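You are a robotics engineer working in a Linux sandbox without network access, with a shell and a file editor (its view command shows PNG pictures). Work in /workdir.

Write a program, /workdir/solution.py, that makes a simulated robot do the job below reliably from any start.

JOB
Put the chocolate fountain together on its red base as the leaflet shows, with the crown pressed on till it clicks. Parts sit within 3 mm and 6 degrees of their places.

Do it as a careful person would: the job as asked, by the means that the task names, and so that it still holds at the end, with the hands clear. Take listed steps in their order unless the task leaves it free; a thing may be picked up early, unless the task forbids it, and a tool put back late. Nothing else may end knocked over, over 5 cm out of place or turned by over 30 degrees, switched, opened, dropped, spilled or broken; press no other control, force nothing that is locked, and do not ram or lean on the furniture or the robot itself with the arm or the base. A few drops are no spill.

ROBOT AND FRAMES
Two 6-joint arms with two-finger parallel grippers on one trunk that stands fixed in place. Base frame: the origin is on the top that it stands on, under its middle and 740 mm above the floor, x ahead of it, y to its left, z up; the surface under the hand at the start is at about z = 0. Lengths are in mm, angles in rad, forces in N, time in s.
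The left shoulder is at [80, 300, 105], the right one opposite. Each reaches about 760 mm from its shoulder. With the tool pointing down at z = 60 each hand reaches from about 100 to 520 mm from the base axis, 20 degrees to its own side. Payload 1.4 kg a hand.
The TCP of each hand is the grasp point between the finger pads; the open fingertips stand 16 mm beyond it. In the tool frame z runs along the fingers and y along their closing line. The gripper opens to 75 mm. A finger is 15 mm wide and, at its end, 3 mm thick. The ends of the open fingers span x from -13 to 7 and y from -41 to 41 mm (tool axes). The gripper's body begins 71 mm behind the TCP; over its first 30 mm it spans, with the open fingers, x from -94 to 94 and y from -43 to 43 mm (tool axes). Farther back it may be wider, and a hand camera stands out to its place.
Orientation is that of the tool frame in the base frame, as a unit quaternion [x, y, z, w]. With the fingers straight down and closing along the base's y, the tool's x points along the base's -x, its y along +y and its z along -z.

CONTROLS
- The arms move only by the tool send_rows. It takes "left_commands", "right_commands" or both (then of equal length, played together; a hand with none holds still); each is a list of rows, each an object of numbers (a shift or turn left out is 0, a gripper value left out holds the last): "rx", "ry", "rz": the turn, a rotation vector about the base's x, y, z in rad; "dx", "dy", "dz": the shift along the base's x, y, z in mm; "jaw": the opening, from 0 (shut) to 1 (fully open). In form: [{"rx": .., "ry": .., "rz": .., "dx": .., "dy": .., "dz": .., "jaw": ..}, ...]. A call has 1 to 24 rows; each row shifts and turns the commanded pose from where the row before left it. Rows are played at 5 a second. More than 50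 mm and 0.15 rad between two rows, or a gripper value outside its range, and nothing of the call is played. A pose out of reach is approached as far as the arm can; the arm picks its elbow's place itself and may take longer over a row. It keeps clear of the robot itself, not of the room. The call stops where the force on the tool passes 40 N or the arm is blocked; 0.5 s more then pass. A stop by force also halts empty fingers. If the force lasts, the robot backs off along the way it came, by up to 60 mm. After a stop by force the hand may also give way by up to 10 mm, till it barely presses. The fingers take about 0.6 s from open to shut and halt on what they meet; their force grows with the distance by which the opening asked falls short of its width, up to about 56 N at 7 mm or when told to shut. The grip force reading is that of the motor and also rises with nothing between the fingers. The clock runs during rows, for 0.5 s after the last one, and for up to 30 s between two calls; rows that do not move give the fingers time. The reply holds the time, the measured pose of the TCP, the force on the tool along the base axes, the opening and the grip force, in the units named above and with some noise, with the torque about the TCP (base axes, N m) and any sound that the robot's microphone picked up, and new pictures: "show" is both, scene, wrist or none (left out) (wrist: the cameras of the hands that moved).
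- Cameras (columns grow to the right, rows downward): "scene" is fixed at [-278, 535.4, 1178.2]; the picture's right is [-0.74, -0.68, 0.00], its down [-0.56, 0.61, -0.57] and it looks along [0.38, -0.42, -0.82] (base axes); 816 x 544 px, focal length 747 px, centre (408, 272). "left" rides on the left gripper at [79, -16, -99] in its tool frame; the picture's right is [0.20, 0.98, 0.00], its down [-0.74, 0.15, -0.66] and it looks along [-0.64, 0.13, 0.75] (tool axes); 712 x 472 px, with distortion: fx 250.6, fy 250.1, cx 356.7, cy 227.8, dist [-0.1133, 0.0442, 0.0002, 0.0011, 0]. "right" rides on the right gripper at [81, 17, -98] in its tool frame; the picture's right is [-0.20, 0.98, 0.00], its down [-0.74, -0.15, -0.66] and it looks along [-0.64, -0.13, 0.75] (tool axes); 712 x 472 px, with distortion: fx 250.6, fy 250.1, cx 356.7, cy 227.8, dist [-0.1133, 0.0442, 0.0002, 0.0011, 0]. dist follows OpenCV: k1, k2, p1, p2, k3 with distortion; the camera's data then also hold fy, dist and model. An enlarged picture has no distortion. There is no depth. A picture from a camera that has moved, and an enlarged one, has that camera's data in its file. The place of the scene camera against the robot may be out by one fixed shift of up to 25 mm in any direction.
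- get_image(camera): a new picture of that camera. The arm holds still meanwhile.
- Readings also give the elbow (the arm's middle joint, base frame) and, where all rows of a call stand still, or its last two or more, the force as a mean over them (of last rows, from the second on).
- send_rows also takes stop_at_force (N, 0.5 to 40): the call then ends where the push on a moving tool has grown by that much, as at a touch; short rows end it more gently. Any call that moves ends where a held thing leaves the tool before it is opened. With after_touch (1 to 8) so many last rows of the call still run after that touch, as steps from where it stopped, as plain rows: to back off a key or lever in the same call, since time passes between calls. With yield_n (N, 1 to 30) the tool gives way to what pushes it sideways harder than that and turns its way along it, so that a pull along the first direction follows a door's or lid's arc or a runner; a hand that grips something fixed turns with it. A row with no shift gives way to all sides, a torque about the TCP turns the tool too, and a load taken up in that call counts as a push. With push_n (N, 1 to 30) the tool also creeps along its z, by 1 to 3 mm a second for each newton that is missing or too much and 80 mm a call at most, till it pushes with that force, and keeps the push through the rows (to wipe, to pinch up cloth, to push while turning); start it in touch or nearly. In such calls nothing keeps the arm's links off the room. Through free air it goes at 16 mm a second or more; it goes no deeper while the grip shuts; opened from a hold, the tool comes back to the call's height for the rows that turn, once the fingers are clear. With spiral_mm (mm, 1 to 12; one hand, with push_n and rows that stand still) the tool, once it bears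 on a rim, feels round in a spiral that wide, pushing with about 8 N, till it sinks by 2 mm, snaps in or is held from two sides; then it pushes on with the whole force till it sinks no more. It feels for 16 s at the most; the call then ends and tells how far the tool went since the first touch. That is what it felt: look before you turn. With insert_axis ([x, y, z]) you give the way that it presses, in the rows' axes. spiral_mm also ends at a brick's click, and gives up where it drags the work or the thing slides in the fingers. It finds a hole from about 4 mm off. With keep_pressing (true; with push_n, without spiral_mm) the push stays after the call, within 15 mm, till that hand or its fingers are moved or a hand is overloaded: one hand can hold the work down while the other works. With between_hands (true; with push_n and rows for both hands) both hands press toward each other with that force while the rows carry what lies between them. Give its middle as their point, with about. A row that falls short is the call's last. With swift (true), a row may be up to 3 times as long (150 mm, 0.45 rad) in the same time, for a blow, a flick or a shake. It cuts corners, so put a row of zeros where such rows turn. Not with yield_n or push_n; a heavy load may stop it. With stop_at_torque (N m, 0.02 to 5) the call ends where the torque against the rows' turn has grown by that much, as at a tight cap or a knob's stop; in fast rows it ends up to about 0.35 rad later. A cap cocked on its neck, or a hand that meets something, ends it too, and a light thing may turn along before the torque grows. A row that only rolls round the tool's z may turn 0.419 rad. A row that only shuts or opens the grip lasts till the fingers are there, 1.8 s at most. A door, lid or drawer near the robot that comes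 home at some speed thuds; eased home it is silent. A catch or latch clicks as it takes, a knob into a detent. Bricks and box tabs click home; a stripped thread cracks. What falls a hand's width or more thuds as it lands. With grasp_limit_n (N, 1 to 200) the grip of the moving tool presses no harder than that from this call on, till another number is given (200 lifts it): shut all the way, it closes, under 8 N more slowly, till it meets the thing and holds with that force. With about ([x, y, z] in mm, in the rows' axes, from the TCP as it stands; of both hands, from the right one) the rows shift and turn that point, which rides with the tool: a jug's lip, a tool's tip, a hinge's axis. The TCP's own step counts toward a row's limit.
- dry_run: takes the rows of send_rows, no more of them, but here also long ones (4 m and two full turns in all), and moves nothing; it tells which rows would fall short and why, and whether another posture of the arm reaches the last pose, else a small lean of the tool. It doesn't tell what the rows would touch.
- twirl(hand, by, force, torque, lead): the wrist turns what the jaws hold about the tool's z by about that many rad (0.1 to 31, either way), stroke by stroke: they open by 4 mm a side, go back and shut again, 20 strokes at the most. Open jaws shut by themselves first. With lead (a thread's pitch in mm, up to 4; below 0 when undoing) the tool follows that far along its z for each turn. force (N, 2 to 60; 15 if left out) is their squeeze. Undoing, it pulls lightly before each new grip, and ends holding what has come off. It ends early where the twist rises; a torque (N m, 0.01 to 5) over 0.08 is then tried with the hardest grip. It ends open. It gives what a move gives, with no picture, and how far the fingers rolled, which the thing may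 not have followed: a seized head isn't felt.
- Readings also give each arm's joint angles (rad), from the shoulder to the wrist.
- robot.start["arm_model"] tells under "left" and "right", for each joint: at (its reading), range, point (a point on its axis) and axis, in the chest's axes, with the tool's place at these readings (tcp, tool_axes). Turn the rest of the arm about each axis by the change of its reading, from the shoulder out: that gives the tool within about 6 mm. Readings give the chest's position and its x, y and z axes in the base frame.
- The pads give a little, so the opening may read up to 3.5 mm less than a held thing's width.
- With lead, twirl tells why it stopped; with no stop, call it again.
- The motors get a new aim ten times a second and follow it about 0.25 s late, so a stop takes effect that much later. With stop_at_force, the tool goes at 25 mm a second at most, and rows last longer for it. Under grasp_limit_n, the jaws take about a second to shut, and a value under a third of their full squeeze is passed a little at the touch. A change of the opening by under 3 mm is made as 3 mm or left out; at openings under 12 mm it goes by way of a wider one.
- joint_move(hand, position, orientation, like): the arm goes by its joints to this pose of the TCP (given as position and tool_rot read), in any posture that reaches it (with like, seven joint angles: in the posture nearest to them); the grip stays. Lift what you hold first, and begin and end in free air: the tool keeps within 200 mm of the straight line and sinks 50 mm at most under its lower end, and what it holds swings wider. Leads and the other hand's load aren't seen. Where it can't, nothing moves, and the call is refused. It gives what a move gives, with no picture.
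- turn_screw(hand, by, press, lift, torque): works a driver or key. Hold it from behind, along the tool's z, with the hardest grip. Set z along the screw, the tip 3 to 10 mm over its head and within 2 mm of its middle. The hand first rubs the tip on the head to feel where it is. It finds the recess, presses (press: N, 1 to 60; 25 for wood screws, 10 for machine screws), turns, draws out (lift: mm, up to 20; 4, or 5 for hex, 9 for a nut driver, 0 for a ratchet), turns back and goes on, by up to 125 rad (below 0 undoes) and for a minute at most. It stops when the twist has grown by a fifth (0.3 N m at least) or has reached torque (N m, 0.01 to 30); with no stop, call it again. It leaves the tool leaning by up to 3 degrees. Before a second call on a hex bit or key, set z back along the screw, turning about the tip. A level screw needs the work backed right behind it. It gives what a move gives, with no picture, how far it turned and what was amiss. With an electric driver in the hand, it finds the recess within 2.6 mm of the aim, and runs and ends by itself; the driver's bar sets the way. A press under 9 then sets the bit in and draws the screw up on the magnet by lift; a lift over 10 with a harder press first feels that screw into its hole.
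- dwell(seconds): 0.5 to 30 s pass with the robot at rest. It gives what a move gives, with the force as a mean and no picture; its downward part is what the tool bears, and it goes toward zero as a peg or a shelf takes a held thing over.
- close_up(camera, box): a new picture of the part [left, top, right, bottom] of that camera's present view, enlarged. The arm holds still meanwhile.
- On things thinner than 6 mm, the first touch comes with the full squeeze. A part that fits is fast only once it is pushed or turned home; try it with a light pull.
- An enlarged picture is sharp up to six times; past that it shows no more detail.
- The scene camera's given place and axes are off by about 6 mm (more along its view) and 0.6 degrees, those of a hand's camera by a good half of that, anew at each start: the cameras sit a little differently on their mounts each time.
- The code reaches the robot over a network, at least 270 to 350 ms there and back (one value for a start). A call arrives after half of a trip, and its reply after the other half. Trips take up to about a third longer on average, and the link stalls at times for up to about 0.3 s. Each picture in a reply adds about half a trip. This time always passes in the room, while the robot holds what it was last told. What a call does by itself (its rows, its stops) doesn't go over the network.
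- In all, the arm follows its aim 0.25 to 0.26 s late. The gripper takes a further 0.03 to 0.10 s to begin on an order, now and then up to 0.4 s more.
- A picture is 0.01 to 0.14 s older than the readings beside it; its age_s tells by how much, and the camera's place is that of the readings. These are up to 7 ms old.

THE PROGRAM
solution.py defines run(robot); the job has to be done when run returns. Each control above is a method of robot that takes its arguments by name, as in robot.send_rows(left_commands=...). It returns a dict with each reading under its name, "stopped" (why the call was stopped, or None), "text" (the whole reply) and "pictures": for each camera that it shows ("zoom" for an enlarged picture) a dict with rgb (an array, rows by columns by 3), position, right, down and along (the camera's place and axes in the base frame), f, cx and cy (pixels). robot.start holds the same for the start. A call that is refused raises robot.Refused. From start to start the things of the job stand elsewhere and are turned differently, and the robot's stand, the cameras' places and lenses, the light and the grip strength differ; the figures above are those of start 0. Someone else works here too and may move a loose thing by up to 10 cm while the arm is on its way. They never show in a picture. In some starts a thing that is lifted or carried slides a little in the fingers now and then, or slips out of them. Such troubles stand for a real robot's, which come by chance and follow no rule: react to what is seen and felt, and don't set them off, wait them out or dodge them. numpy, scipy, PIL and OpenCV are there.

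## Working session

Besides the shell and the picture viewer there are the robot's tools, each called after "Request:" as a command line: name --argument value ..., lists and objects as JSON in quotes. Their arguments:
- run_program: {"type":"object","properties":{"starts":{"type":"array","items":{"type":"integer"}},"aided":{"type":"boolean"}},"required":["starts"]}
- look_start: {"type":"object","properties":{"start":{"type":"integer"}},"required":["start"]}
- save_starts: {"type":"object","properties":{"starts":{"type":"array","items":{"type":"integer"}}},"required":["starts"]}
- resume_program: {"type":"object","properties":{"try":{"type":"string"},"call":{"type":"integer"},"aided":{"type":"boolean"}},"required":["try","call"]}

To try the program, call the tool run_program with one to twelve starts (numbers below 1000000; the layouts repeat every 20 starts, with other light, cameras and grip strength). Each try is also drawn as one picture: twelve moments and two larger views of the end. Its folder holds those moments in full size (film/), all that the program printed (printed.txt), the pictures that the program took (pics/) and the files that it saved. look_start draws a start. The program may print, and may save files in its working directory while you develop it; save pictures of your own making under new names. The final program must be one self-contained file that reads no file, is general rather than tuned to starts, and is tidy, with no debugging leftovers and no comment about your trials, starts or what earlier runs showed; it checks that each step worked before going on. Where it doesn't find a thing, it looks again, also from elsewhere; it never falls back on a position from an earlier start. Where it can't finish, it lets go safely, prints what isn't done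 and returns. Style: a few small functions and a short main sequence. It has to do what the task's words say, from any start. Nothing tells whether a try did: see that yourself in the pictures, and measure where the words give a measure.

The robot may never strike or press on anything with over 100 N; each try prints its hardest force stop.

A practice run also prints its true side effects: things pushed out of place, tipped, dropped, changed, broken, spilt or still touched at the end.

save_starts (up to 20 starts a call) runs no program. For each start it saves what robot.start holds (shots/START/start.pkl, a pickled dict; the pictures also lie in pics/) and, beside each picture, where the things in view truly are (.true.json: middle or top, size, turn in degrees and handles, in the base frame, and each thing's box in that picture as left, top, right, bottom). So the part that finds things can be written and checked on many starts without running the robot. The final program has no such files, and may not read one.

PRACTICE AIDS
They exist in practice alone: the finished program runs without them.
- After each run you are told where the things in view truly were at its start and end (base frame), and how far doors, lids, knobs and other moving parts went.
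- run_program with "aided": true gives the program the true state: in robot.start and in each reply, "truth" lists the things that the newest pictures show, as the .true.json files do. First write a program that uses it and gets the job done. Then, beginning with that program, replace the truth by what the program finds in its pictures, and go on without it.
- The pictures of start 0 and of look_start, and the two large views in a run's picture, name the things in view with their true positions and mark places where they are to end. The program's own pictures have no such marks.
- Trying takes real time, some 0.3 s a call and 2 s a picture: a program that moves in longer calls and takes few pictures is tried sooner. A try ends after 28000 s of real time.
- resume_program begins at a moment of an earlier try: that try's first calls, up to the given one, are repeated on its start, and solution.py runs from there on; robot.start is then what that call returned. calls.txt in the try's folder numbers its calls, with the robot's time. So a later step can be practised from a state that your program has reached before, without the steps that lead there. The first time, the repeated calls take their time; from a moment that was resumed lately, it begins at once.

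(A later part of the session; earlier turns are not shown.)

```bash
cd /workdir/dev; ls; wc -l p*.py; cat p1_geom.py p3_arm.py
```

```text
__pycache__
ba.py
brief.sh
build.sh
cam0.py
cams.pkl
ed.py
fing.py
harness.py
joff.py
kin.py
lib0.py
old
p1_geom.py
p2_view.py
p3_arm.py
p4_world.py
p5_plan.py
p6_job.py
prof.pkl
refit.py
rf.py
scene8.npy
shapes0.py
shots.pkl
show.py
sol.py
t_aug.py
t_aug2.py
t_base.py
t_blk.py
t_dbg.py
t_plan.py
t_probe.py
t_q.py
t_reach.py
t_route.py
t_side.py
t_sim.py
t_steps.py
t_survey.py
tools.py
util.py
vis.py
wrapper.py
  250 p1_geom.py
  213 p2_view.py
  161 p3_arm.py
  235 p4_world.py
  159 p5_plan.py
  395 p6_job.py
 1413 total
"""Put the chocolate fountain together on its red base, in the leaflet's order.

Every part is round, so it is found and followed by fitting its outline in the hand cameras' pictures.
One Kalman filter holds the parts' poses together with the arms' and cameras' errors.
Lengths are in mm, angles in rad, poses are 4 x 4 matrices, twists are (shift, turn).
"""
from collections import namedtuple
from itertools import product

import cv2
import numpy as np
from scipy.spatial import ConvexHull
from scipy.spatial.distance import cdist
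from scipy.spatial.transform import Rotation

DEG = np.pi / 180
UP = np.array([0.0, 0.0, 1.0])
TRAY_FLOOR, LEAFLET_FOOT = 5.0, 455.0
WORK_AREA = np.array([[120.0, -600.0], [500.0, 740.0]])


class Trouble(Exception):
    """A step did not work."""


class Slipped(Trouble):
    """The held part has left the fingers."""


# ---------------------------------------------------------------- geometry

def unit(v):
    return v / np.maximum(np.linalg.norm(v, axis=-1, keepdims=True), 1e-9)


def frame(R=np.eye(3), p=(0, 0, 0)):
    R, p = np.asarray(R), np.asarray(p)
    T = np.zeros(np.broadcast_shapes(R.shape[:-2], p.shape[:-1]) + (4, 4))
    T[..., :3, :3], T[..., :3, 3], T[..., 3, 3] = R, p, 1
    return T


def inv(T):
    return np.linalg.inv(T)


def spun(T, D):
    return D @ np.swapaxes(T[..., :3, :3], -1, -2)


def moved(T, P):
    return spun(T, P) + T[..., None, :3, 3]


def turn(w):
    return Rotation.from_rotvec(w).as_matrix()


def nudged(T, twist):
    return frame(turn(twist[..., 3:]) @ T[..., :3, :3], T[..., :3, 3] + twist[..., :3])


def twist_between(A, B):
    R = B[..., :3, :3] @ np.swapaxes(A[..., :3, :3], -1, -2)
    return np.concatenate([B[..., :3, 3] - A[..., :3, 3], Rotation.from_matrix(R).as_rotvec()], -1)


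def raised(T, height):
    return T @ frame(p=height * UP)


def upright(T, height):
    """The pose T stood up straight at that height, with its turn about the vertical kept."""
    return frame(turn(np.arctan2(T[1, 0], T[0, 0]) * UP), [T[0, 3], T[1, 3], height])


def hold(yaw, dip):
    """Tool axes with the closing line level: the fingers point along yaw and dip below the horizon."""
    z = np.stack([np.cos(yaw) * np.cos(dip), np.sin(yaw) * np.cos(dip), -np.sin(dip) + 0 * yaw], -1)
    y = np.stack([-np.sin(yaw), np.cos(yaw), 0 * yaw], -1) + 0 * z
    return np.stack([np.cross(y, z), y, z], -1)


def line(A, B, count=12):
    return nudged(A, np.linspace(0, 1, count + 1)[1:, None] * twist_between(A, B))


def lever(offset, R=np.eye(3)):
    """Matrix that carries a twist given in axes R to the point that lies offset from its pivot."""
    return np.block([[R, np.cross(R.T, offset).T], [np.zeros((3, 3)), R]])


def spread(xy, z, tilt, yaw=0.0):
    return np.array([xy, xy, z, tilt * DEG, tilt * DEG, yaw * DEG])


# ---------------------------------------------------------------- shapes

class Lathe:
    """A solid of revolution. Profile rows are (radius, height, how clearly that corner shows)."""
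    turns, loose_yaw = [0.0], 0.1

    def __init__(self, colour, profile, tint=0.6):
        self.colour, self.tint = colour, tint
        self.r, self.z, self.crease = np.array(profile, float).T
        self.dr, self.dz = np.diff(self.r), np.diff(self.z)
        self.normal = unit(np.column_stack([self.dz, -self.dr]))
        self.radius, self.height = self.r.max(), self.z.max()
        self.middle = UP * self.height / 2
        self.drums = [(r, z) for r, z in zip(self.r, self.z) if not ((self.r >= r) & (self.z >= z) & (self.r + self.z > r + z)).any()]

    def outline(self, eye, step):
        """Points, directions and weights of the lines that an eye at that place would see."""
        far, bearing = np.hypot(*eye[:2]), np.arctan2(eye[1], eye[0])
        lines = [self.ring(i, far, eye[2], step) for i in range(1, len(self.r) - 1)]
        lines += [self.flank(i, far, eye[2], step, side) for i in range(len(self.dr)) for side in (-1, 1)]
        P, D, W = map(np.concatenate, zip(*lines))
        R = turn(bearing * UP).T
        return P @ R, D @ R, W

    def ring(self, i, far, high, step):
        r, z, (before, after) = self.r[i], self.z[i], self.normal[i - 1:i + 1]
        count = int(np.clip(2 * np.pi * r / step, 10, 160))
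        a = (np.arange(count) + 0.5) * 2 * np.pi / count
        faces = [n[0] * (far * np.cos(a) - r) + n[1] * (high - z) > 0 for n in (before, after)]
        convex = before[0] * after[1] > before[1] * after[0]
        W = np.where(faces[0] != faces[1], 1.0 * convex, self.crease[i] * faces[0])
        W = W * min(1, 2 * np.pi * r / step / count)
        c, s, W = np.cos(a[W > 0]), np.sin(a[W > 0]), W[W > 0]
        return np.column_stack([r * c, r * s, z + 0 * c]), np.column_stack([-s, c, 0 * c]), W

    def flank(self, i, far, high, step, side):
        out, up = self.normal[i]
        c = (self.r[i] - up * (high - self.z[i]) / max(out, 1e-6)) / far
        count = round(np.hypot(self.dr[i], self.dz[i]) / step) if out > 0.05 and abs(c) < 1 else 0
        t = (np.arange(count)[:, None] + 0.5) / max(count, 1)
        radial = np.array([c, side * np.sqrt(max(1 - c * c, 0)), 0])
        along = radial * self.dr[i] + UP * self.dz[i]
        return radial * self.r[i] + UP * self.z[i] + t * along, unit(along) + 0 * t, np.ones(count)

    def hides(self, eye, P):
        """Which points lie behind this solid."""
        d, r0, z0, dr, dz = P - eye, self.r[:-1], self.z[:-1], self.dr, self.dz
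        m, s = r0 * dz + dr * (eye[2] - z0), dr * d[:, 2:]
        A = (d[:, :2] ** 2).sum(1)[:, None] * dz * dz - s * s + 1e-12
        B = (d[:, :2] @ eye[:2])[:, None] * dz * dz - m * s
        square = B * B - A * (eye[:2] @ eye[:2] * dz * dz - m * m)
        t = (np.multiply.outer([-1, 1], np.sqrt(np.maximum(square, 0))) - B) / A
        x, y, z = (eye[k] + t * d[:, k:k + 1] for k in range(3))
        u = np.where(dz == 0, np.hypot(x, y) - r0, z - z0) / np.where(dz == 0, dr, dz)
        before = (t > 0) & (t < 1 - 1.5 / np.linalg.norm(d, axis=1)[:, None])
        return (((square > 0) | (dz == 0)) & before & (u >= 0) & (u <= 1)).any((0, 2))

    def distance(self, P):
        r, z = np.hypot(P[..., :1], P[..., 1:2]) - self.r[:-1], P[..., 2:] - self.z[:-1]
        u = np.clip((r * self.dr + z * self.dz) / (self.dr ** 2 + self.dz ** 2), 0, 1)
        return np.hypot(r - u * self.dr, z - u * self.dz).min(-1)

    def skin(self):
        """Points spread over the outer surface."""
        heights = np.linspace(0, self.height, int(self.height / 15) + 2)
        top = self.z.argmax() + 1
        radii = [max(12, self.r[np.abs(self.z - z) < 9].max(initial=0), np.interp(z, self.z[1:top], self.r[1:top]))
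                 for z in heights]
        return np.array([[r * np.cos(a), r * np.sin(a), z] for r, z in zip(radii, heights)
                         for a in np.linspace(0, 2 * np.pi, int(r / 5) + 4, endpoint=False)])


class Screw(Lathe):
    """A lathe shape with one right-handed flight round it."""
    FLIGHT, PITCH, THICK, FROM, TO = 11.45, 18.35, 1.3, 25.2, 154.5
    turns, loose_yaw = np.arange(4) * np.pi / 2, 25.0

    def __init__(self, colour, profile):
        super().__init__(colour, profile)
        self.drums = [(self.FLIGHT, self.height)]

    def outline(self, eye, step):
        count = int((self.TO - self.FROM) / self.PITCH * 2 * np.pi * self.FLIGHT / step / 1.3)
        z = np.linspace(self.FROM, self.TO, count)
        a, rise = 2 * np.pi * (z - self.FROM) / self.PITCH, self.PITCH / (2 * np.pi * self.FLIGHT)
        out, along = np.column_stack([np.cos(a), np.sin(a), 0 * a]), np.column_stack([-np.sin(a), np.cos(a), rise + 0 * a])
        P = self.FLIGHT * out + z[:, None] * UP
        P[:, 2] -= self.THICK / 2 * np.sign(((eye - P) * out).sum(1) * ((eye - P) * np.cross(out, along)).sum(1))
        broadside = np.linalg.norm(np.cross(unit(eye - P), unit(along)), axis=1)
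        core = super().outline(eye, step)
        weight = core[2] * np.where((core[0][:, 2] > self.FROM) & (core[0][:, 2] < self.TO), 0.3, 1)
        return np.vstack([core[0], P]), np.vstack([core[1], unit(along)]), np.r_[weight, 0.7 * broadside ** 2]


class Hull:
    """A convex solid, grown by a margin."""

    def __init__(self, points, margin):
        self.planes = ConvexHull(points).equations - [0, 0, 0, margin]

    def hides(self, eye, P):
        pace = (P - eye) @ self.planes[:, :3].T
        t = -(self.planes @ np.append(eye, 1)) / np.where(np.abs(pace) < 1e-9, 1e-9, pace)
        return np.where(pace < 0, t, 0).max(1) < np.where(pace > 0, t, 1).min(1).clip(None, 1)


class Fingers:
    """The two fingers at an opening, in the tool frame. Their outline tells where the hand camera sits."""
    EDGE = np.array([[6.6, 23.1, -48.4], [6.7, 7.4, -10.9], [6.4, 2.6, 16], [6.4, 0, 16], [-4.7, 0, 16],
                     [-18.2, 0.1, 1], [-37.2, 1.5, -20], [-51.9, 2.5, -36]])
    SOLID = np.array([[7, 0, 16], [-5, 0, 16], [7, 3, 16], [7, 0, -66], [7, 24, -66], [7, 24, -48],
                      [-88, 0, -66], [-88, 24, -66]])
    colour, tint, middle = "dark", 0.0, np.zeros(3)

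    def __init__(self, opening):
        self.sides = [(np.array([1, s, 1]), np.array([0, s * opening / 2, 0])) for s in (-1, 1)]

    def outline(self, eye, step):
        P, D = [], []
        for mirror, shift in self.sides:
            corners = self.EDGE * mirror + shift
            for a, b in zip(corners, corners[1:]):
                count = max(2, round(np.linalg.norm(b - a) / step))
                P += [a + (b - a) * (k + 0.5) / count for k in range(count)]
                D += [unit(b - a)] * count
        return np.array(P), np.array(D), np.ones(len(P))

    def hides(self, eye, P):
        return np.zeros(len(P), bool)

    def solids(self, margin):
        body = [[x, y, z] for x in (10, -94) for y in (-62, 62) for z in (-61, -200)]
        return [Hull(body, margin)] + [Hull(self.SOLID * m + s, margin) for m, s in self.sides]


def tier(radius):
    return Lathe("pale", [(18, 18, 0), (radius - 1.5, 0, 0), (radius, 0, 1), (radius - 2, 6, 0), (0.61 * radius + 8.25, 17, 0),
                          (20.5, 24, 0.5), (20.5, 34, 1), (16.5, 34, 1), (16.5, 18, 1), (18, 18, 0)])


BASE = Lathe("red", [(0, 0, 0), (65.2, 0, 0), (73, 8, 0), (75, 12.6, 0), (73.6, 30.6, 0), (72, 52, 0), (64.3, 65.8, 0),
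                     (62.6, 67.4, 0), (56, 68, 0), (56, 70, 1), (12, 70, 0.3), (12, 88, 0.3), (10, 90, 0.3),
                     (4, 90, 0.3), (4, 106, 0.3), (2, 108, 0.3), (0, 108, 0)], tint=0.1)
BASIN = Lathe("pale", [(12.3, 0, 0), (52.5, 0, 0), (61.3, 4.3, 0), (79.2, 34.1, 0), (84, 36, 1), (84, 38, 1),
                       (77.5, 38, 1), (59, 7, 0), (51, 4, 0), (16.7, 4, 0.3), (16.7, 18, 0.5), (15.2, 19.6, 0.5),
                       (12.3, 19.6, 1), (12.3, 0, 0)])
AUGER = Screw("pale", [(4.5, 0, 0), (10.6, 0, 1), (10.6, 21, 1), (4.5, 21, 0), (4.5, 164.5, 0.5), (0, 164.5, 0)])
TOWER = Lathe("pale", [(17, 0, 0), (21.6, 0, 1), (21.6, 64.3, 0.5), (20.5, 65.3, 0.5), (16, 65.3, 0.5),
                       (16, 188, 0.5), (14.5, 190, 0.5), (12.7, 190, 1), (12.7, 66, 0)])
SLEEVE = Lathe("red", [(17, 0, 0), (20.5, 0, 1), (20.5, 30, 1), (17, 30, 1), (17, 0, 0)], tint=0.9)
CROWN = Lathe("pale", [(16.5, 0, 0), (20.5, 0, 1), (20.5, 17, 0), (27, 26, 0.3), (27, 30, 1), (24.9, 30, 1),
                       (18, 19.5, 0.5), (12, 19.5, 1), (12, 17, 0.5), (16.5, 17, 0), (16.5, 0, 0)])
TIERS = LARGE, MIDDLE, SMALL = tier(58), tier(48), tier(39)


# ---------------------------------------------------------------- arms

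JOINTS = [0, 1, 3, 4, 5, 6]
STIFFNESS = np.array([2e5, 2e5, 2e5, 1e4, 1e4, 1e4])  # N mm per rad
UNSEEN_FLEX = 0.2  # the give that the readings don't show, as a share of the give that they do


class Chain:
    """An arm's kinematics in the base frame, for many postures at once."""

    def __init__(self, model, chest):
        self.rest, self.limits = np.array(model["at"])[JOINTS], np.array(model["range"])[JOINTS]
        self.points = moved(chest, np.array(model["point"])[JOINTS])
        self.axes = spun(chest, unit(np.array(model["axis"])[JOINTS]))
        self.tool = chest @ frame(Rotation.from_matrix(np.transpose(model["tool_axes"])).as_matrix(), model["tcp"])
        self.foot = self.points[0] * [1, 1, 0]

    def forward(self, q):
        """Tool pose, and each joint's point and axis."""
        T, points, axes = frame(p=np.zeros(q.shape[:-1] + (3,))), [], []
        for k, (point, axis) in enumerate(zip(self.points, self.axes)):
            points.append(moved(T, point[None])[..., 0, :])
            axes.append(spun(T, axis[None])[..., 0, :])
            R = turn((q[..., k:k + 1] - self.rest[k]) * axis)
            T = T @ frame(R, point - R @ point)
        return T @ self.tool, np.stack(points, -2), np.stack(axes, -2)

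    def jacobian(self, q, about=None):
        T, points, axes = self.forward(q)
        about = T[..., None, :3, 3] if about is None else about
        return T, np.swapaxes(np.concatenate([np.cross(axes, about - points), axes], -1), -1, -2)

    def solve(self, T):
        """Joint angles for tool poses, and by how much they miss."""
        wrist = T[..., :3, 3] - 185 * T[..., :3, 2] - self.foot
        q = np.zeros(T.shape[:-2] + (6,)) + [0, 0.2, 1.6, 0.3, np.pi / 2, 0]
        q[..., 0] = self.rest[0] + self.axes[0, 2] * np.arctan2(wrist[..., 1], wrist[..., 0])
        scale = np.array([1, 1, 1, 200, 200, 200])
        for _ in range(30):
            here, J = self.jacobian(q)
            miss, J = twist_between(here, T) * scale, J * scale[:, None]
            Jt = np.swapaxes(J, -1, -2)
            step = np.linalg.solve(Jt @ J + 30 * np.eye(6), Jt @ miss[..., None])[..., 0]
            step /= np.maximum(1, np.abs(step).max(-1, keepdims=True) / 0.45)
            q, last = np.clip(q + step, *self.limits.T), q
            if np.abs(q - last).max() < 2e-4:
                break
        return q, np.linalg.norm(miss, axis=-1)


class Arm:
    """One arm: its readings, its commanded pose, and the errors that turn readings into true poses."""

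    def __init__(self, robot, side, index):
        start = robot.start
        self.robot, self.side, self.index = robot, side, index
        self.chain = Chain(start["arm_model"][side], frame(np.transpose(start["chest axes"]), start["chest position"]))
        self.offsets, self.shift, self.travelled = np.zeros(6), np.zeros(3), np.zeros(6)
        self.load, self.least_opening = None, 0.0
        self.q = np.array(start[side + "_joint angles"])[JOINTS]
        self.read(start)
        self.aim, self.lens = self.reading, View(start["pictures"][side])
        self.given_mount = self.mount = inv(self.reading) @ self.lens.given

    def read(self, reply):
        side = self.side
        q = np.array(reply[side + "_joint angles"])[JOINTS]
        self.travelled += np.abs(q - self.q)
        self.q, self.opening = q, reply[side + "_opening"]
        self.reading = frame(Rotation.from_quat(reply[side + "_tool_rot"]).as_matrix(), reply[side + "_position"])
        self.force = np.array(reply[side + "_wrist_force"])
        if self.load and any(sound in str(reply.get("heard")) for sound in ("snap", "click")):
            self.load.clicked = True

    def correction(self, q):
        """What turns a read tool pose into the true one, at these read joint angles."""
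        return frame(p=self.shift) @ self.chain.forward(q + self.offsets)[0] @ inv(self.chain.forward(q)[0])

    @property
    def hand(self):
        return self.correction(self.q) @ self.reading

    @property
    def camera(self):
        return self.hand @ self.mount

    def postures(self, poses):
        """True joint angles for true tool poses, and the room that is left to the joints' ends."""
        q, miss = self.chain.solve(frame(p=-self.shift) @ poses)
        low, high = self.chain.limits.T
        room = np.minimum(q - self.offsets - low, high - q + self.offsets).min(-1)
        stretch = np.abs(q[..., 2] - self.offsets[2] - low[2])
        return q, np.where(miss < 1, np.minimum(room, stretch - 0.1), -miss / 100)

    def as_read(self, poses):
        return inv(self.correction(self.postures(poses)[0] - self.offsets)) @ poses

    def play(self, aims, jaw=None, rest=1, **options):
        """Command these read poses, one per row. Returns why the arm was stopped, if it was."""
        aims = [*aims] + [aims[-1] if len(aims) else self.aim] * rest
        for first in range(0, len(aims), 24):
            rows = []
            for aim in aims[first:first + 24]:
                rows.append(dict(zip(("dx", "dy", "dz", "rx", "ry", "rz"), map(float, twist_between(self.aim, aim)))))
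                if jaw is not None:
                    rows[-1]["jaw"] = float(np.clip(jaw / 75, 0, 1))
                self.aim = aim
            reply = self.robot.send_rows(**{self.side + "_commands": rows}, **options)
            self.read(reply)
            if reply["stopped"]:
                self.read(self.robot.dwell(seconds=1))
                self.aim = self.reading
            if self.load and self.opening < self.least_opening:
                raise Slipped(f"the {self.load.name} slipped out of the fingers")
            if reply["stopped"]:
                return reply["stopped"]

    def follow(self, poses, pace=28.0):
        """Move through true tool poses that lie close together, easing in and out."""
        way = np.concatenate([self.aim[None], self.as_read(poses)])
        steps = twist_between(way[:-1], way[1:])
        cost = np.maximum(np.linalg.norm(steps[:, :3], axis=1) / pace, np.linalg.norm(steps[:, 3:], axis=1) / 0.09)
        clock = np.concatenate([[0], np.cumsum(cost + 1e-6)])
        t = np.linspace(0, 1, int(1.25 * clock[-1]) + 3)[1:]
        at = np.interp(t - 0.04 * np.sin(2 * np.pi * t), clock / clock[-1], np.arange(len(way)))
        k = np.minimum(at.astype(int), len(steps) - 1)
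        stopped = self.play(nudged(way[k], steps[k] * (at - k)[:, None]))
        if stopped:
            raise Trouble(f"the {self.side} arm was stopped: {stopped}")

    def miss(self, pose, point):
        """The twist, about a point that rides with the tool, from the read pose to a true pose."""
        at = frame(p=point)
        return twist_between(self.reading @ at, self.as_read(pose[None])[0] @ at)

    def giving(self, force, point):
        """The twist by which the command has to lead, for a point that rides with the tool to push with a force."""
        J = self.chain.jacobian(self.q, (self.reading @ frame(p=point))[:3, 3])[1]
        return J @ (force @ J[:3] / STIFFNESS)

    def shove(self, twist, point=np.zeros(3), pace=6.0):
        """Shift the command by a twist about a point that rides with the tool."""
        at = frame(p=point)
        count = int(max(np.linalg.norm(twist[:3]) / pace, np.linalg.norm(twist[3:]) / 0.04)) + 1
        return self.play(line(self.aim @ at, nudged(self.aim @ at, twist), count) @ inv(at))

    def settle(self, pose, point, within, tries=8):
        """Go to a near pose, adding to the command what friction and sag leave over."""
        added = np.zeros(6)
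        for k in range(tries):
            miss = self.miss(pose, point)
            sizes = np.array([np.linalg.norm(miss[:2]), abs(miss[2]) - 1, np.linalg.norm(miss[3:]) / DEG - 0.2])
            twist = miss * np.repeat(np.where(sizes > 2.5, 1, 0.75) * (sizes > 0.6 * within), [2, 1, 3])
            added += twist * (k > 0)
            if sizes.max() < within or np.linalg.norm(added[:3]) > 10 or self.shove(twist, point, 5 + sizes.max() / 5):
                break

    def jaws(self, opening):
        if abs(opening - self.opening) > 2:
            self.play([], jaw=opening, rest=4)
```

```bash
cd /workdir/dev; cat p5_plan.py
```

```text
# ---------------------------------------------------------------- planning

Grasp = namedtuple("Grasp", "arm dip take_yaw give_yaw")
FINGERTIP = np.array([6.5, 0.0, 16.0])
HAND_BALLS = np.array([[-42, 0, -125, 42], [-42, 0, -165, 45], [88, 0, -108, 30], [55, 0, -110, 20], [20, 0, -110, 20]]
                      + [[x, y, -82, 23] for x in (-8, -42, -76) for y in (-42, 0, 42)], float)
FINGER_BALLS = np.array([[1, 2, 10, 8], [-5, 4, -8, 13], [-12, 8, -30, 19], [-42, 8, -42, 17], [-8, 13, -52, 17],
                         [-70, 13, -58, 15]], float)


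def balls(arm, poses, q, opening):
    """The load, hand and arm as balls for each pose: centres, radii, and how many come before the arm's."""
    fingers = FINGER_BALLS + [0, opening / 2, 0, 0]
    load = [[*point, 3] for point in moved(arm.load.pose, arm.load.shape.skin())] if arm.load else np.zeros((0, 4))
    hand = np.vstack([load, HAND_BALLS, fingers, fingers * [1, -1, 1, 1]])
    joints = arm.chain.forward(q)[1] + arm.shift
    links = [joints[:, k] + t * (joints[:, k + 1] - joints[:, k]) for k in (1, 2) for t in np.linspace(0.2, 1, 5)]
    centres = np.concatenate([moved(poses, hand[:, :3]), np.stack(links + [joints[:, 4]], 1)], 1)
    return centres, np.r_[hand[:, 3], [40] * 11], len(hand)


def from_drum(P, centre, radius, top):
    """Signed distance from an upright cylinder that reaches down to the table."""
    out, up = np.linalg.norm(P[..., :2] - centre[:2], axis=-1) - radius, P[..., 2] - top
    return np.where((out > 0) & (up > 0), np.hypot(out, up), np.maximum(out, up))


def clearance(world, arm, poses, opening, ignore=(), axes=3):
    """For each tool pose: the gap to everything else, and the room left to the joints' ends.

    With axes=2 the other arm is kept clear of at any height."""
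    q, room = arm.postures(poses)
    P, radii, count = balls(arm, poses, q, opening)
    gaps = [from_drum(P, np.zeros(2), 45, 900), np.maximum(LEAFLET_FOOT + 0.35 * P[..., 2] - P[..., 0], P[..., 2] - 270),
            np.where(np.arange(len(radii)) < count, from_drum(P, arm.chain.foot, 55, 140), 99)]
    for part in world.known():
        if not part.holder and part not in ignore:
            gaps += [from_drum(P, part.pose[:3, 3], r, part.pose[2, 3] + z) for r, z in part.shape.drums]
    other = world.other(arm)
    if other not in ignore:
        centres, sizes, _ = balls(other, other.hand[None], other.q[None] + other.offsets, other.opening)
        gaps.append([(cdist(some[:, :axes], centres[0, :, :axes]) - sizes - 10).min(1) for some in P])
    return (np.min(gaps, 0) - radii).min(1), room


def polar(arm, T):
    """A pose as its bearing from the arm's foot and the pose with that bearing taken out."""
    bearing = np.arctan2(*(T[:3, 3] - arm.chain.foot)[1::-1])
    return bearing, inv(frame(turn(bearing * UP), arm.chain.foot)) @ T


def swing(arm, bearing, local):
    return frame(turn(np.multiply.outer(bearing, UP)), arm.chain.foot) @ local


def waypoint(arm, end, reach, height):
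    """A pose lifted and drawn in from a route's end, its fingers raised toward the level if the arm needs that."""
    place = frame(end[:3, :3], [min(end[0, 3], reach), 0, max(end[2, 3], height)])
    options = nudged(place, np.outer(np.arange(0, 36, 5) * DEG, np.r_[0, 0, 0, -end[:3, 1]]))
    own, *room = arm.postures(swing(arm, 0.0, np.concatenate([end[None], options])))[1]
    return options[np.minimum(room, min(own - 0.005, 0.08)).argmax()]


def routes(arm, A, B):
    """Ways from pose A to pose B, the plainest first: lift, draw in, swing round, reach out, lower."""
    (a, first), (b, last) = polar(arm, A), polar(arm, B)
    for reach, height in sorted(product((999, 300, 235), (0, 170, 230, 275, 310, 345)), key=lambda w: w[1] - w[0] / 5):
        keys = [(a, first), (a, waypoint(arm, first, 999, height)), (a, waypoint(arm, first, reach, height)),
                (b, waypoint(arm, last, reach, height)), (b, waypoint(arm, last, 999, height)), (b, last)]
        way = []
        for (p, P), (q, Q) in zip(keys, keys[1:]):
            length = np.linalg.norm(twist_between(P, Q) * np.repeat([1, 150], 3)) + 350 * abs(q - p)
            count = int(np.ceil(length / 22 - 0.01))
            way += [*swing(arm, np.linspace(p, q, count + 1)[1:], line(P, Q, count))] if count else []
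        yield np.array(way or [B])


def travel(world, arm, goal):
    """Move the hand, with its load, to a pose by the plainest way that keeps clear."""
    ends = clearance(world, arm, np.array([arm.hand, goal]), arm.opening)
    best = -np.inf, None
    for way in routes(arm, arm.hand, goal):
        gap, room = clearance(world, arm, way, arm.opening)
        gone = np.linalg.norm(way[:, None, :3, 3] - [arm.hand[:3, 3], goal[:3, 3]], axis=2)
        needed = np.minimum(25, (ends[0] - 2 + 0.1 * gone).min(1))
        score = min((gap - needed).min(), 300 * (room.min() - min(0.02, ends[1].min() - 0.01)))
        best = max(best, (score, way), key=lambda pair: pair[0])
        if score >= 0:
            break
    if best[0] < -18:
        raise Trouble(f"the {arm.side} arm has no clear way")
    arm.follow(best[1], pace=20 if arm.load else 30)


def outlook(arm, bearing, reach, height, dip):
    """A pose that faces away from the arm's foot; the bearing, in degrees, counts toward the other arm."""
    bearing = -bearing * DEG * np.sign(arm.chain.foot[1])
    return swing(arm, bearing, frame(hold(0.0, dip * DEG), [reach, 0, height]))


def park(world, arm):
    goal = outlook(arm, -35, 220, 290, 45)
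    if np.linalg.norm((goal - arm.hand)[:3, 3]) > 30:
        travel(world, arm, goal)


def side_view(world, arm, target, across):
    """A pose from which the hand's camera sees the target, as nearly as may be square to the direction across."""
    options = np.array(list(product((-1, 1), range(-45, 46, 15), (215, 255, 300, 350), range(-30, 31, 15), (36, 46))))
    side, askew, far, aside, dip = options.T
    bearing = across + (90 * side + askew) * DEG
    R = hold(bearing + aside * DEG, dip * DEG)
    eyes = np.column_stack([target[0] - far * np.cos(bearing), target[1] - far * np.sin(bearing),
                            150 + 0.55 * target[2] + 0 * far])
    poses = frame(R, eyes - R @ arm.mount[:3, 3])
    gap, room = clearance(world, arm, poses, 75, axes=2)
    room = np.minimum(np.minimum(gap, 250 * room), 25)
    score = 3 * room - 0.4 * np.abs(askew) - 0.1 * far - 0.25 * np.abs(aside) - 0.3 * dip
    return poses[score.argmax()] if room[score.argmax()] > 12 else None


def gripping(job, foot, yaw, dip):
    """The tool pose that grips the job's part where that stands upright on the point foot."""
    R = hold(yaw, dip)
    ahead = np.stack([np.cos(yaw), np.sin(yaw), 0 * yaw], -1)
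    return frame(R, foot + job.grip * UP + 2.5 * ahead - R @ FINGERTIP)


def backed(T, back, up):
    """A tool pose drawn back on the level and lifted."""
    return frame(T[..., :3, :3], T[..., :3, 3] + up * UP - back * np.cross(T[..., :3, 1], UP))


def best_yaw(world, arm, job, dip, foot, offsets, ignore):
    """The best direction from which to hold a part at a point, and how good it is, with the hand also backed off."""
    bearing = np.arctan2(*(foot - arm.chain.foot)[1::-1])
    aside = np.arange(-50, 51, 10) * DEG
    poses = np.array([backed(gripping(job, foot, bearing + aside, dip), *offset) for offset in offsets])
    gap, room = clearance(world, arm, poses.reshape(-1, 4, 4), job.opening, [*ignore, world.other(arm)])
    score = np.minimum(np.minimum(gap, 200 * room), 25).reshape(len(offsets), -1).min(0) - 6 * np.abs(aside)
    return score.max(), bearing + aside[score.argmax()]


def choose_grasp(world, job):
    """The arm, the dip and the directions for taking and placing a part that leave the most room."""
    plans, carrier, stack = [], job.carrier.pose[:3, 3], world.stack()
    beside = stack if job.part.carrier else [job.part]
    for arm, (rank, dip) in product(world.arms, enumerate(np.array(job.dips) * DEG)):
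        take = best_yaw(world, arm, job, dip, job.part.pose[:3, 3], [(0, 0), job.standoff, (0, 60)], beside)
        give = best_yaw(world, arm, job, dip, carrier + job.seat * UP, [(0, 0), (60, 0), (0, job.hover - job.seat)], stack)
        span = sum(np.linalg.norm((p - arm.chain.foot)[:2]) for p in (carrier, job.part.pose[:3, 3]))
        plans.append((min(take[0], give[0]) - 3 * rank - span / 100, min(take[0], give[0]), arm, dip, take[1], give[1]))
    _, room, *plan = max(plans, key=lambda plan: plan[0])
    if room < -4:
        raise Trouble(f"no room to take the {job.part.name}")
    arm, dip, take_yaw, give_yaw = plan
    return Grasp(arm, dip, take_yaw, take_yaw if job.part.carrier else give_yaw)
```

```bash
cd /workdir/dev; cat p6_job.py
```

```text
# ---------------------------------------------------------------- the job

# grip: height of the fingertips above the part's foot. standoff: (back, up) from where the hand comes in.
# hover, seat: heights of the foot on the carrier before lowering and at home.
# gates: where each narrow fit begins, as the foot's height on the carrier and the entering edge's on the part.
Job = namedtuple("Job", "part carrier grip width opening dips standoff hover gates seat")
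FROM_ABOVE, FROM_BEHIND = (20, 75), (75, 10)
# Offsets (forward, aside) from the axis at which an entry is tried in turn.
ENTRIES = [(-0.2, 0), (-0.2, 0), (-1, 0), (0.5, 0), (-0.3, 0.7), (-0.3, -0.7), (-1.6, 0), (0, 0),
           (-1, 0.9), (-1, -0.9), (1.1, 0), (0.4, 0.8), (0.4, -0.8), (-0.5, 0)]
# Bearing, reach, height and dip from which a hand looks over the table.
OUTLOOKS = [(0, 185, 220, 69), (45, 185, 220, 69), (45, 220, 265, 56), (0, 220, 265, 56), (-35, 185, 220, 69),
            (-35, 220, 265, 56), (22, 250, 245, 66), (70, 200, 245, 62), (-60, 200, 245, 62), (20, 300, 280, 56)]


def leaflet():
    """The base, and the steps of the leaflet in their order."""
    base, tower = Part("base", BASE, floor=0.0), Part("tower", TOWER)
    return base, [
        Job(Part("basin", BASIN), base, 6, 33.4, 62, (42, 39), FROM_ABOVE, 135, [(90, 0)], 70),
        Job(Part("auger", AUGER), base, 78, 23, 52, (36, 31), FROM_BEHIND, 138, [(108, 0)], 90),
        Job(tower, base, 80, 32, 62, (29, 25, 20), FROM_BEHIND, 280, [(179, 65), (89.5, 0)], 74),
        Job(Part("large tier", LARGE), tower, 27, 41, 70, (33,), FROM_ABOVE, 218, [(172, 18)], 47),
        Job(Part("first sleeve", SLEEVE), tower, 19, 41, 66, (37,), FROM_ABOVE, 218, [(190, 0)], 81),
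        Job(Part("middle tier", MIDDLE), tower, 26, 41, 70, (37, 34), FROM_ABOVE, 218, [(172, 18)], 93),
        Job(Part("second sleeve", SLEEVE), tower, 16, 41, 66, (41, 38), FROM_ABOVE, 218, [(190, 0)], 127),
        Job(Part("small tier", SMALL), tower, 26, 41, 70, (37, 34), FROM_ABOVE, 218, [(172, 18)], 139),
        Job(Part("crown", CROWN), tower, 21, 54, 75, (52, 47, 42, 37), FROM_ABOVE, 218, [(190, 0)], 175)]


def wake(world):
    """Lift both hands above the parts, and find from its own fingers where each camera sits."""
    for arm in world.arms:
        arm.follow(line(arm.hand, frame(hold(0.0, 45 * DEG), arm.hand[:3, 3] + [10, 0, 170])))
    for arm in world.arms:
        for bearing in (0, -20, 20, -40):
            travel(world, arm, outlook(arm, bearing, 220, 265, 56))
            fingers = Fingers(arm.opening).outline(None, 10)[0]
            if world.measure(arm, world.picture(arm, moved(arm.hand, fingers)), None):
                break


def outlooks(world):
    """Take the free hands from one outlook to the next, and give the picture from each."""
    for some, arm in product((OUTLOOKS[:2], OUTLOOKS[2:5], OUTLOOKS[5:]), world.arms):
        for where in some if not arm.load else []:
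            park(world, world.other(arm))
            travel(world, arm, outlook(arm, *where))
            yield arm, world.picture(arm)


def survey(world):
    """Look round until every part's place is known, or no outlook is left."""
    for arm, view in outlooks(world) if world.missing() else []:
        world.forget_absent(arm, view, world.observe(arm, view))
        world.discover(arm, view)
        if not world.missing():
            return


def span(part, low, high, radius=None):
    """Points round a stretch of a part's axis, in the base frame."""
    radius = radius or part.shape.radius
    return moved(part.place, np.array([[radius * np.cos(a), radius * np.sin(a), z]
                                       for z in (low, high) for a in np.arange(8) * np.pi / 4]))


def sight(world, arm, part, points=None):
    """Measure in a new picture; the part is sought a little wider if it isn't where expected. True if it is seen."""
    view = world.picture(arm, points)
    seen = world.observe(arm, view)
    if points is None:
        world.forget_absent(arm, view, [part, *seen])
    sigma = spread(6, 8, 5, part.shape.loose_yaw) if part.holder or part.carrier else spread(10, 1, 0.5)
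    return part in seen or world.seek(arm, view, part, sigma)


def sees_stack(world, arm, view):
    fits = world.observe(arm, view)
    return sum(fits[part].support for part in world.stack() if part in fits) > 30 or world.find_stack(arm, view)


def take(world, job, grasp):
    """Close in on a part, looking at each stage, and grip it."""
    part, arm = job.part, grasp.arm

    def stage(share):
        return backed(gripping(job, part.pose[:3, 3], grasp.take_yaw, grasp.dip), *(share * np.array(job.standoff)))

    park(world, world.other(arm))
    arm.jaws(job.opening)
    travel(world, arm, stage(1))
    for share in (1, 0.4, 0):
        arm.settle(stage(share), FINGERTIP, 4 if share else 1.5, tries=3)
        world.shake(part, spread(1.5, 0.1, 0.1, 0.1))
        retreat = stage(1)
        if not sight(world, arm, part, None if share == 1 else span(part, 0, job.grip + 30)):
            world.forget(part)
            arm.follow(line(arm.hand, retreat))
            raise Trouble(f"the {part.name} is not where it was")
    arm.settle(stage(0), FINGERTIP, 0.8)
    arm.jaws(0)
    if abs(arm.opening - job.width) > 7:
        arm.jaws(job.opening)
        arm.follow(line(arm.hand, retreat))
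        raise Trouble(f"the fingers missed the {part.name}")
    part.origin = part.origin if part.carrier else part.pose
    world.put(part, inv(arm.hand) @ part.pose, spread(1.5, 1, 1.5, part.shape.loose_yaw / 3), holder=arm)
    arm.load, arm.least_opening = part, arm.opening - 6


def check_hold(world, job):
    """See how the part sits in the fingers."""
    part = job.part
    world.shake(part, spread(0.7, 2, 1.5, part.shape.loose_yaw / 10))
    if not any(sight(world, part.holder, part, points) for points in (span(part, 0, job.grip + 25), None)):
        raise Trouble(f"the {part.name} is not seen in the fingers")


class Fitting:
    """Brings a held part down its carrier's axis, while the other hand's camera watches from the side."""

    def __init__(self, world, job, arm, dip, yaw):
        self.world, self.job, self.arm, self.yaw, self.axes = world, job, arm, yaw, hold(yaw, dip)
        self.ahead = np.cross(self.axes[:, 1], UP)
        self.eyes, self.free, self.bias, self.lead = [arm], [self.push], np.zeros(3), 0.0

    def pose(self, height):
        """The tool pose that has the part's foot at that height on the axis."""
        held, carrier = self.job.part.pose, self.job.carrier.pose
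        R = turn(np.cross(self.axes @ held[:3, 2], carrier[:3, 2])) @ self.axes
        return frame(R, raised(carrier, height)[:3, 3] + self.bias - R @ held[:3, 3])

    @property
    def point(self):
        """The middle of the edge that enters next, in the tool frame."""
        return raised(self.job.part.pose, self.lead)[:3, 3]

    @property
    def height(self):
        return (inv(self.job.carrier.pose) @ self.job.part.place)[2, 3]

    @property
    def near_axis(self):
        return np.linalg.norm((inv(self.job.carrier.pose) @ self.job.part.place)[:2, 3]) < 15

    @property
    def miss(self):
        return self.arm.miss(self.pose(self.height), self.point)

    @property
    def push(self):
        """The force read in the direction in which a blocked part pushes the hand: up, and back along the fingers."""
        return self.arm.force @ unit(UP - 0.5 * self.ahead)

    def approach(self):
        """Lift the part and carry it over its carrier, anew if the fountain turns out to have been moved."""
        world, job, arm = self.world, self.job, self.arm
        arm.shove(np.r_[40 * UP, 0, 0, 0], pace=4)
        check_hold(world, job)
        for _ in range(3):
            expected = world.base.pose
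            park(world, world.other(arm))
            travel(world, arm, self.pose(job.hover))
            world.shake(world.base, spread(1.5, 0.1, 0.1))
            world.shake(job.carrier, spread(0.1, 0.1, 0.3 * (job.carrier is not world.base)))
            check_hold(world, job)
            if not self.watch():
                any(sees_stack(world, *look) for look in outlooks(world))
            elif np.linalg.norm((world.base.pose - expected)[:3, 3]) < 20:
                return
        raise Trouble("the fountain is not to be seen")

    def watch(self):
        """Bring the other hand to where its camera sees the joint from the side. Tells whether the fountain is seen."""
        world, watcher = self.world, self.world.other(self.arm)
        place = side_view(world, watcher, raised(self.job.carrier.pose, self.job.gates[-1][0])[:3, 3], self.yaw)
        self.eyes = [self.arm] if place is None else [self.arm, watcher]
        if place is not None:
            watcher.jaws(75)
            travel(world, watcher, place)
        return any(sees_stack(world, eye, world.picture(eye)) for eye in self.eyes[::-1])

    def look(self):
        """Measure the part against its carrier. Returns how far that shifted it sideways."""
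        world, job, height, before = self.world, self.job, self.height, self.miss
        world.shake(job.part, spread(0.5, 1, 0.8, job.part.shape.loose_yaw / 10))
        points = np.vstack([span(job.part, 0, min(job.part.shape.height, 110)), span(job.carrier, height - 55, height, 25)])
        if not any([sight(world, eye, job.part, points) for eye in self.eyes]):
            check_hold(world, job)
        return np.linalg.norm((self.miss - before)[:2])

    def align(self, height):
        """Hold the part at a height, and correct by sight till it is on the axis."""
        for _ in range(3):
            self.arm.settle(self.pose(height), self.point, 1.2, tries=3)
            if self.look() < 1.1:
                break
        self.arm.settle(self.pose(height), self.point, 0.6, tries=6)

    def step(self, down, slack):
        """Command a step down the axis, steering out what the hand is off by more than slack."""
        height, miss = self.height, self.miss
        steer = miss * [0.5, 0.5, 0, 0.3, 0.3, 0.3]
        steer[:2] *= max(0, 1 - slack / (np.linalg.norm(miss[:2]) + 1e-6))
        onward = self.arm.miss(self.pose(height - down), self.point) - miss
        return self.arm.shove(onward + steer, self.point, max(abs(down) / 2.5, 1.7))

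    def lower(self, end, step, slack, limit=9):
        """Go down step by step to a height (True), or till the part lags behind or pushes back (False)."""
        owed = 0.0
        for _ in range(60):
            height = self.height
            if height < end + 0.8:
                return True
            down = np.clip(height - end, 1.6, step)
            if self.step(down, slack):
                break
            gained = height - self.height
            if self.height > self.job.gates[0][0] - 1 or gained > 8:
                self.free.append(self.push)
            owed = 0 if gained > 0.5 * down else owed + down - gained
            if owed > 6 or self.push - np.median(self.free[-5:]) > limit * (1 if gained < 0.7 * down else 1.6):
                break
        return False

    def thread(self, gate, lead):
        """Get the part's next edge past the start of a narrow fit, trying round about if sight is not enough.

        A blocked wrist gives way forward, so on the base, which stands firm, the tries begin behind the axis."""
        arm, self.lead = self.arm, lead
        self.lower(gate + 7, 12, 0.3)
        for forward, aside in ENTRIES:
            forward -= 0.7 * (self.job.carrier is self.world.base)
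            self.bias = forward * self.ahead + aside * np.cross(UP, self.ahead)
            self.align(gate + 5)
            start = arm.aim
            through = self.lower(gate + 0.5, 2.2, 0.2) and self.lower(gate - 4, 1.6, 0.2, 5)
            self.bias = np.zeros(3)
            if through and self.lower(gate - 9, 2.5, 0.3, 7):
                self.look()
                if self.height < gate - 5 and np.linalg.norm(self.miss[3:]) < 5 * DEG:
                    return
            arm.shove(twist_between(arm.aim, start) + np.r_[6 * UP, 0, 0, 0], pace=3)
        raise Trouble(f"the {self.job.part.name} does not go on")

    def sink(self):
        """Lower the threaded part to its seat; where it binds, ease off and straighten it."""
        seat = self.job.seat
        for _ in range(4):
            if self.lower(seat + 8, 10, 0.6) and self.lower(seat, 3, 0.6, 6) or self.height < seat + 3:
                return
            self.arm.shove(np.r_[6 * UP, 0, 0, 0])
            self.look()
            self.arm.settle(self.pose(self.height), self.point, 0.8, tries=3)

    def press(self):
        """Push the part straight down, harder and harder, until it clicks; then ease the push off."""
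        arm, touch, force = self.arm, self.pose(self.height), 0.0

        def add(newtons):
            miss = arm.miss(touch, self.point) + arm.giving(-UNSEEN_FLEX * force * UP, self.point)
            twist = arm.giving(-newtons * UP, self.point) + miss * [0.7, 0.7, 0, 0.5, 0.5, 0.5]
            return None if arm.shove(twist, self.point, 3) else force + newtons

        while force is not None and force < 35 and not self.job.part.clicked and np.linalg.norm(arm.force) < 34:
            force = add(2.5)
        while force:
            force = add(-min(force, 5))

    def withdraw(self):
        """Raise the part along the axis till it is free of its carrier."""
        self.bias = np.zeros(3)
        for _ in range(30):
            if not self.near_axis or self.height > self.job.hover - 10 or self.step(-10, 0.6):
                break


def put_on(fitting):
    """Thread the held part on and bring it to its seat."""
    job = fitting.job
    if fitting.near_axis:
        fitting.watch()
    else:
        fitting.approach()
    fitting.look()
    fitting.arm.settle(fitting.pose(fitting.height), fitting.point, 1.5, tries=2)
    for gate, lead in job.gates:
        if fitting.height > gate - 5:
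            fitting.thread(gate, lead)
    fitting.sink()
    if job.part.shape is CROWN:
        fitting.press()


def let_go(job, arm, way):
    """Open the fingers and draw the hand back and up."""
    arm.load = None
    arm.jaws(job.opening)
    arm.follow(line(arm.hand, backed(arm.hand, *way)), pace=10)


def leave(fitting):
    """Let go, and see where on its carrier the part has come to rest, if it has."""
    world, job, part = fitting.world, fitting.job, fitting.job.part
    heights = [job.seat, fitting.height][:1 + (fitting.height > job.seat + 8)] if fitting.near_axis else []
    axes = upright(part.place, 0)[:3, :3]
    let_go(job, fitting.arm, (50, 14) if heights and part.shape is not BASIN else job.standoff)
    for height in heights:
        seat = frame(axes, raised(job.carrier.pose, height)[:3, 3])
        world.put(part, seat, spread(0.5, 3, 1.2, part.shape.loose_yaw / 2), carrier=job.carrier)
        if any([sight(world, eye, part, span(part, -25, min(part.shape.height, 120))) for eye in fitting.eyes[::-1]]):
            return
    world.forget(part)


def put_back(fitting, grasp):
    """Set the held part down where it was taken from or, with no way there, on whatever is under it."""
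    world, job, part, arm = fitting.world, fitting.job, fitting.job.part, fitting.arm
    spot = Part("spot", part.shape, pose=upright(part.origin, part.origin[2, 3]))
    down = Fitting(world, job._replace(carrier=spot, gates=[(8, 0)]), arm, grasp.dip, grasp.take_yaw)
    try:
        fitting.withdraw()
        park(world, world.other(arm))
        travel(world, arm, down.pose(40))
        arm.settle(down.pose(30), down.point, 1.5)
    except Trouble:
        spot.pose, down.axes = upright(part.place, part.floor), arm.hand[:3, :3]
    if down.lower(8, 10, 0.6):
        down.lower(0, 2.5, 0.6, 5)
    world.put(part, upright(part.place, spot.pose[2, 3]), spread(3, 1, 0.2, part.shape.loose_yaw))
    let_go(job, arm, job.standoff)


def seated(job):
    part = job.part
    if part.carrier is None:
        return False
    sits = inv(job.carrier.pose) @ part.pose
    snapped = part.clicked or part.shape is not CROWN
    return snapped and abs(sits[2, 3] - job.seat) < 2.5 and np.linalg.norm(sits[:2, 3]) < 3 and sits[2, 2] > np.cos(5 * DEG)


def attempt(world, job):
    """Take a part and put it on. Whatever happens, the hand is empty afterwards."""
    survey(world)
    for part in (world.base, job.part):
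        if part.pose is None:
            raise Trouble(f"the {part.name} is not to be found")
    grasp = choose_grasp(world, job)
    take(world, job, grasp)
    fitting = Fitting(world, job, grasp.arm, grasp.dip, grasp.give_yaw)
    try:
        put_on(fitting)
    except Slipped as trouble:
        print(trouble)
    except Trouble:
        put_back(fitting, grasp)
        raise
    leave(fitting)


def assemble(world, job):
    """Do one step of the leaflet, going on from wherever a mishap leaves the part. Tells whether it is done."""
    for _ in range(6):
        try:
            attempt(world, job)
        except Trouble as trouble:
            print(trouble)
            if job.part.holder:
                let_go(job, job.part.holder, job.standoff)
                world.forget(job.part)
        if seated(job):
            for part in world.stack():
                part.covered |= part.shape is AUGER and job.part.shape is TOWER
            return True
    return False


def run(robot):
    base, jobs = leaflet()
    world = World(robot, [base] + [job.part for job in jobs])
    try:
        wake(world)
        for job in jobs:
            if not assemble(world, job):
                break
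        for arm in world.arms:
            park(world, arm)
    except (Trouble, robot.Refused) as trouble:
        print(trouble)
    undone = [job.part.name for job in jobs if not seated(job)]
    print("Not in place: " + ", ".join(undone) if undone else "The fountain is put together.")
```

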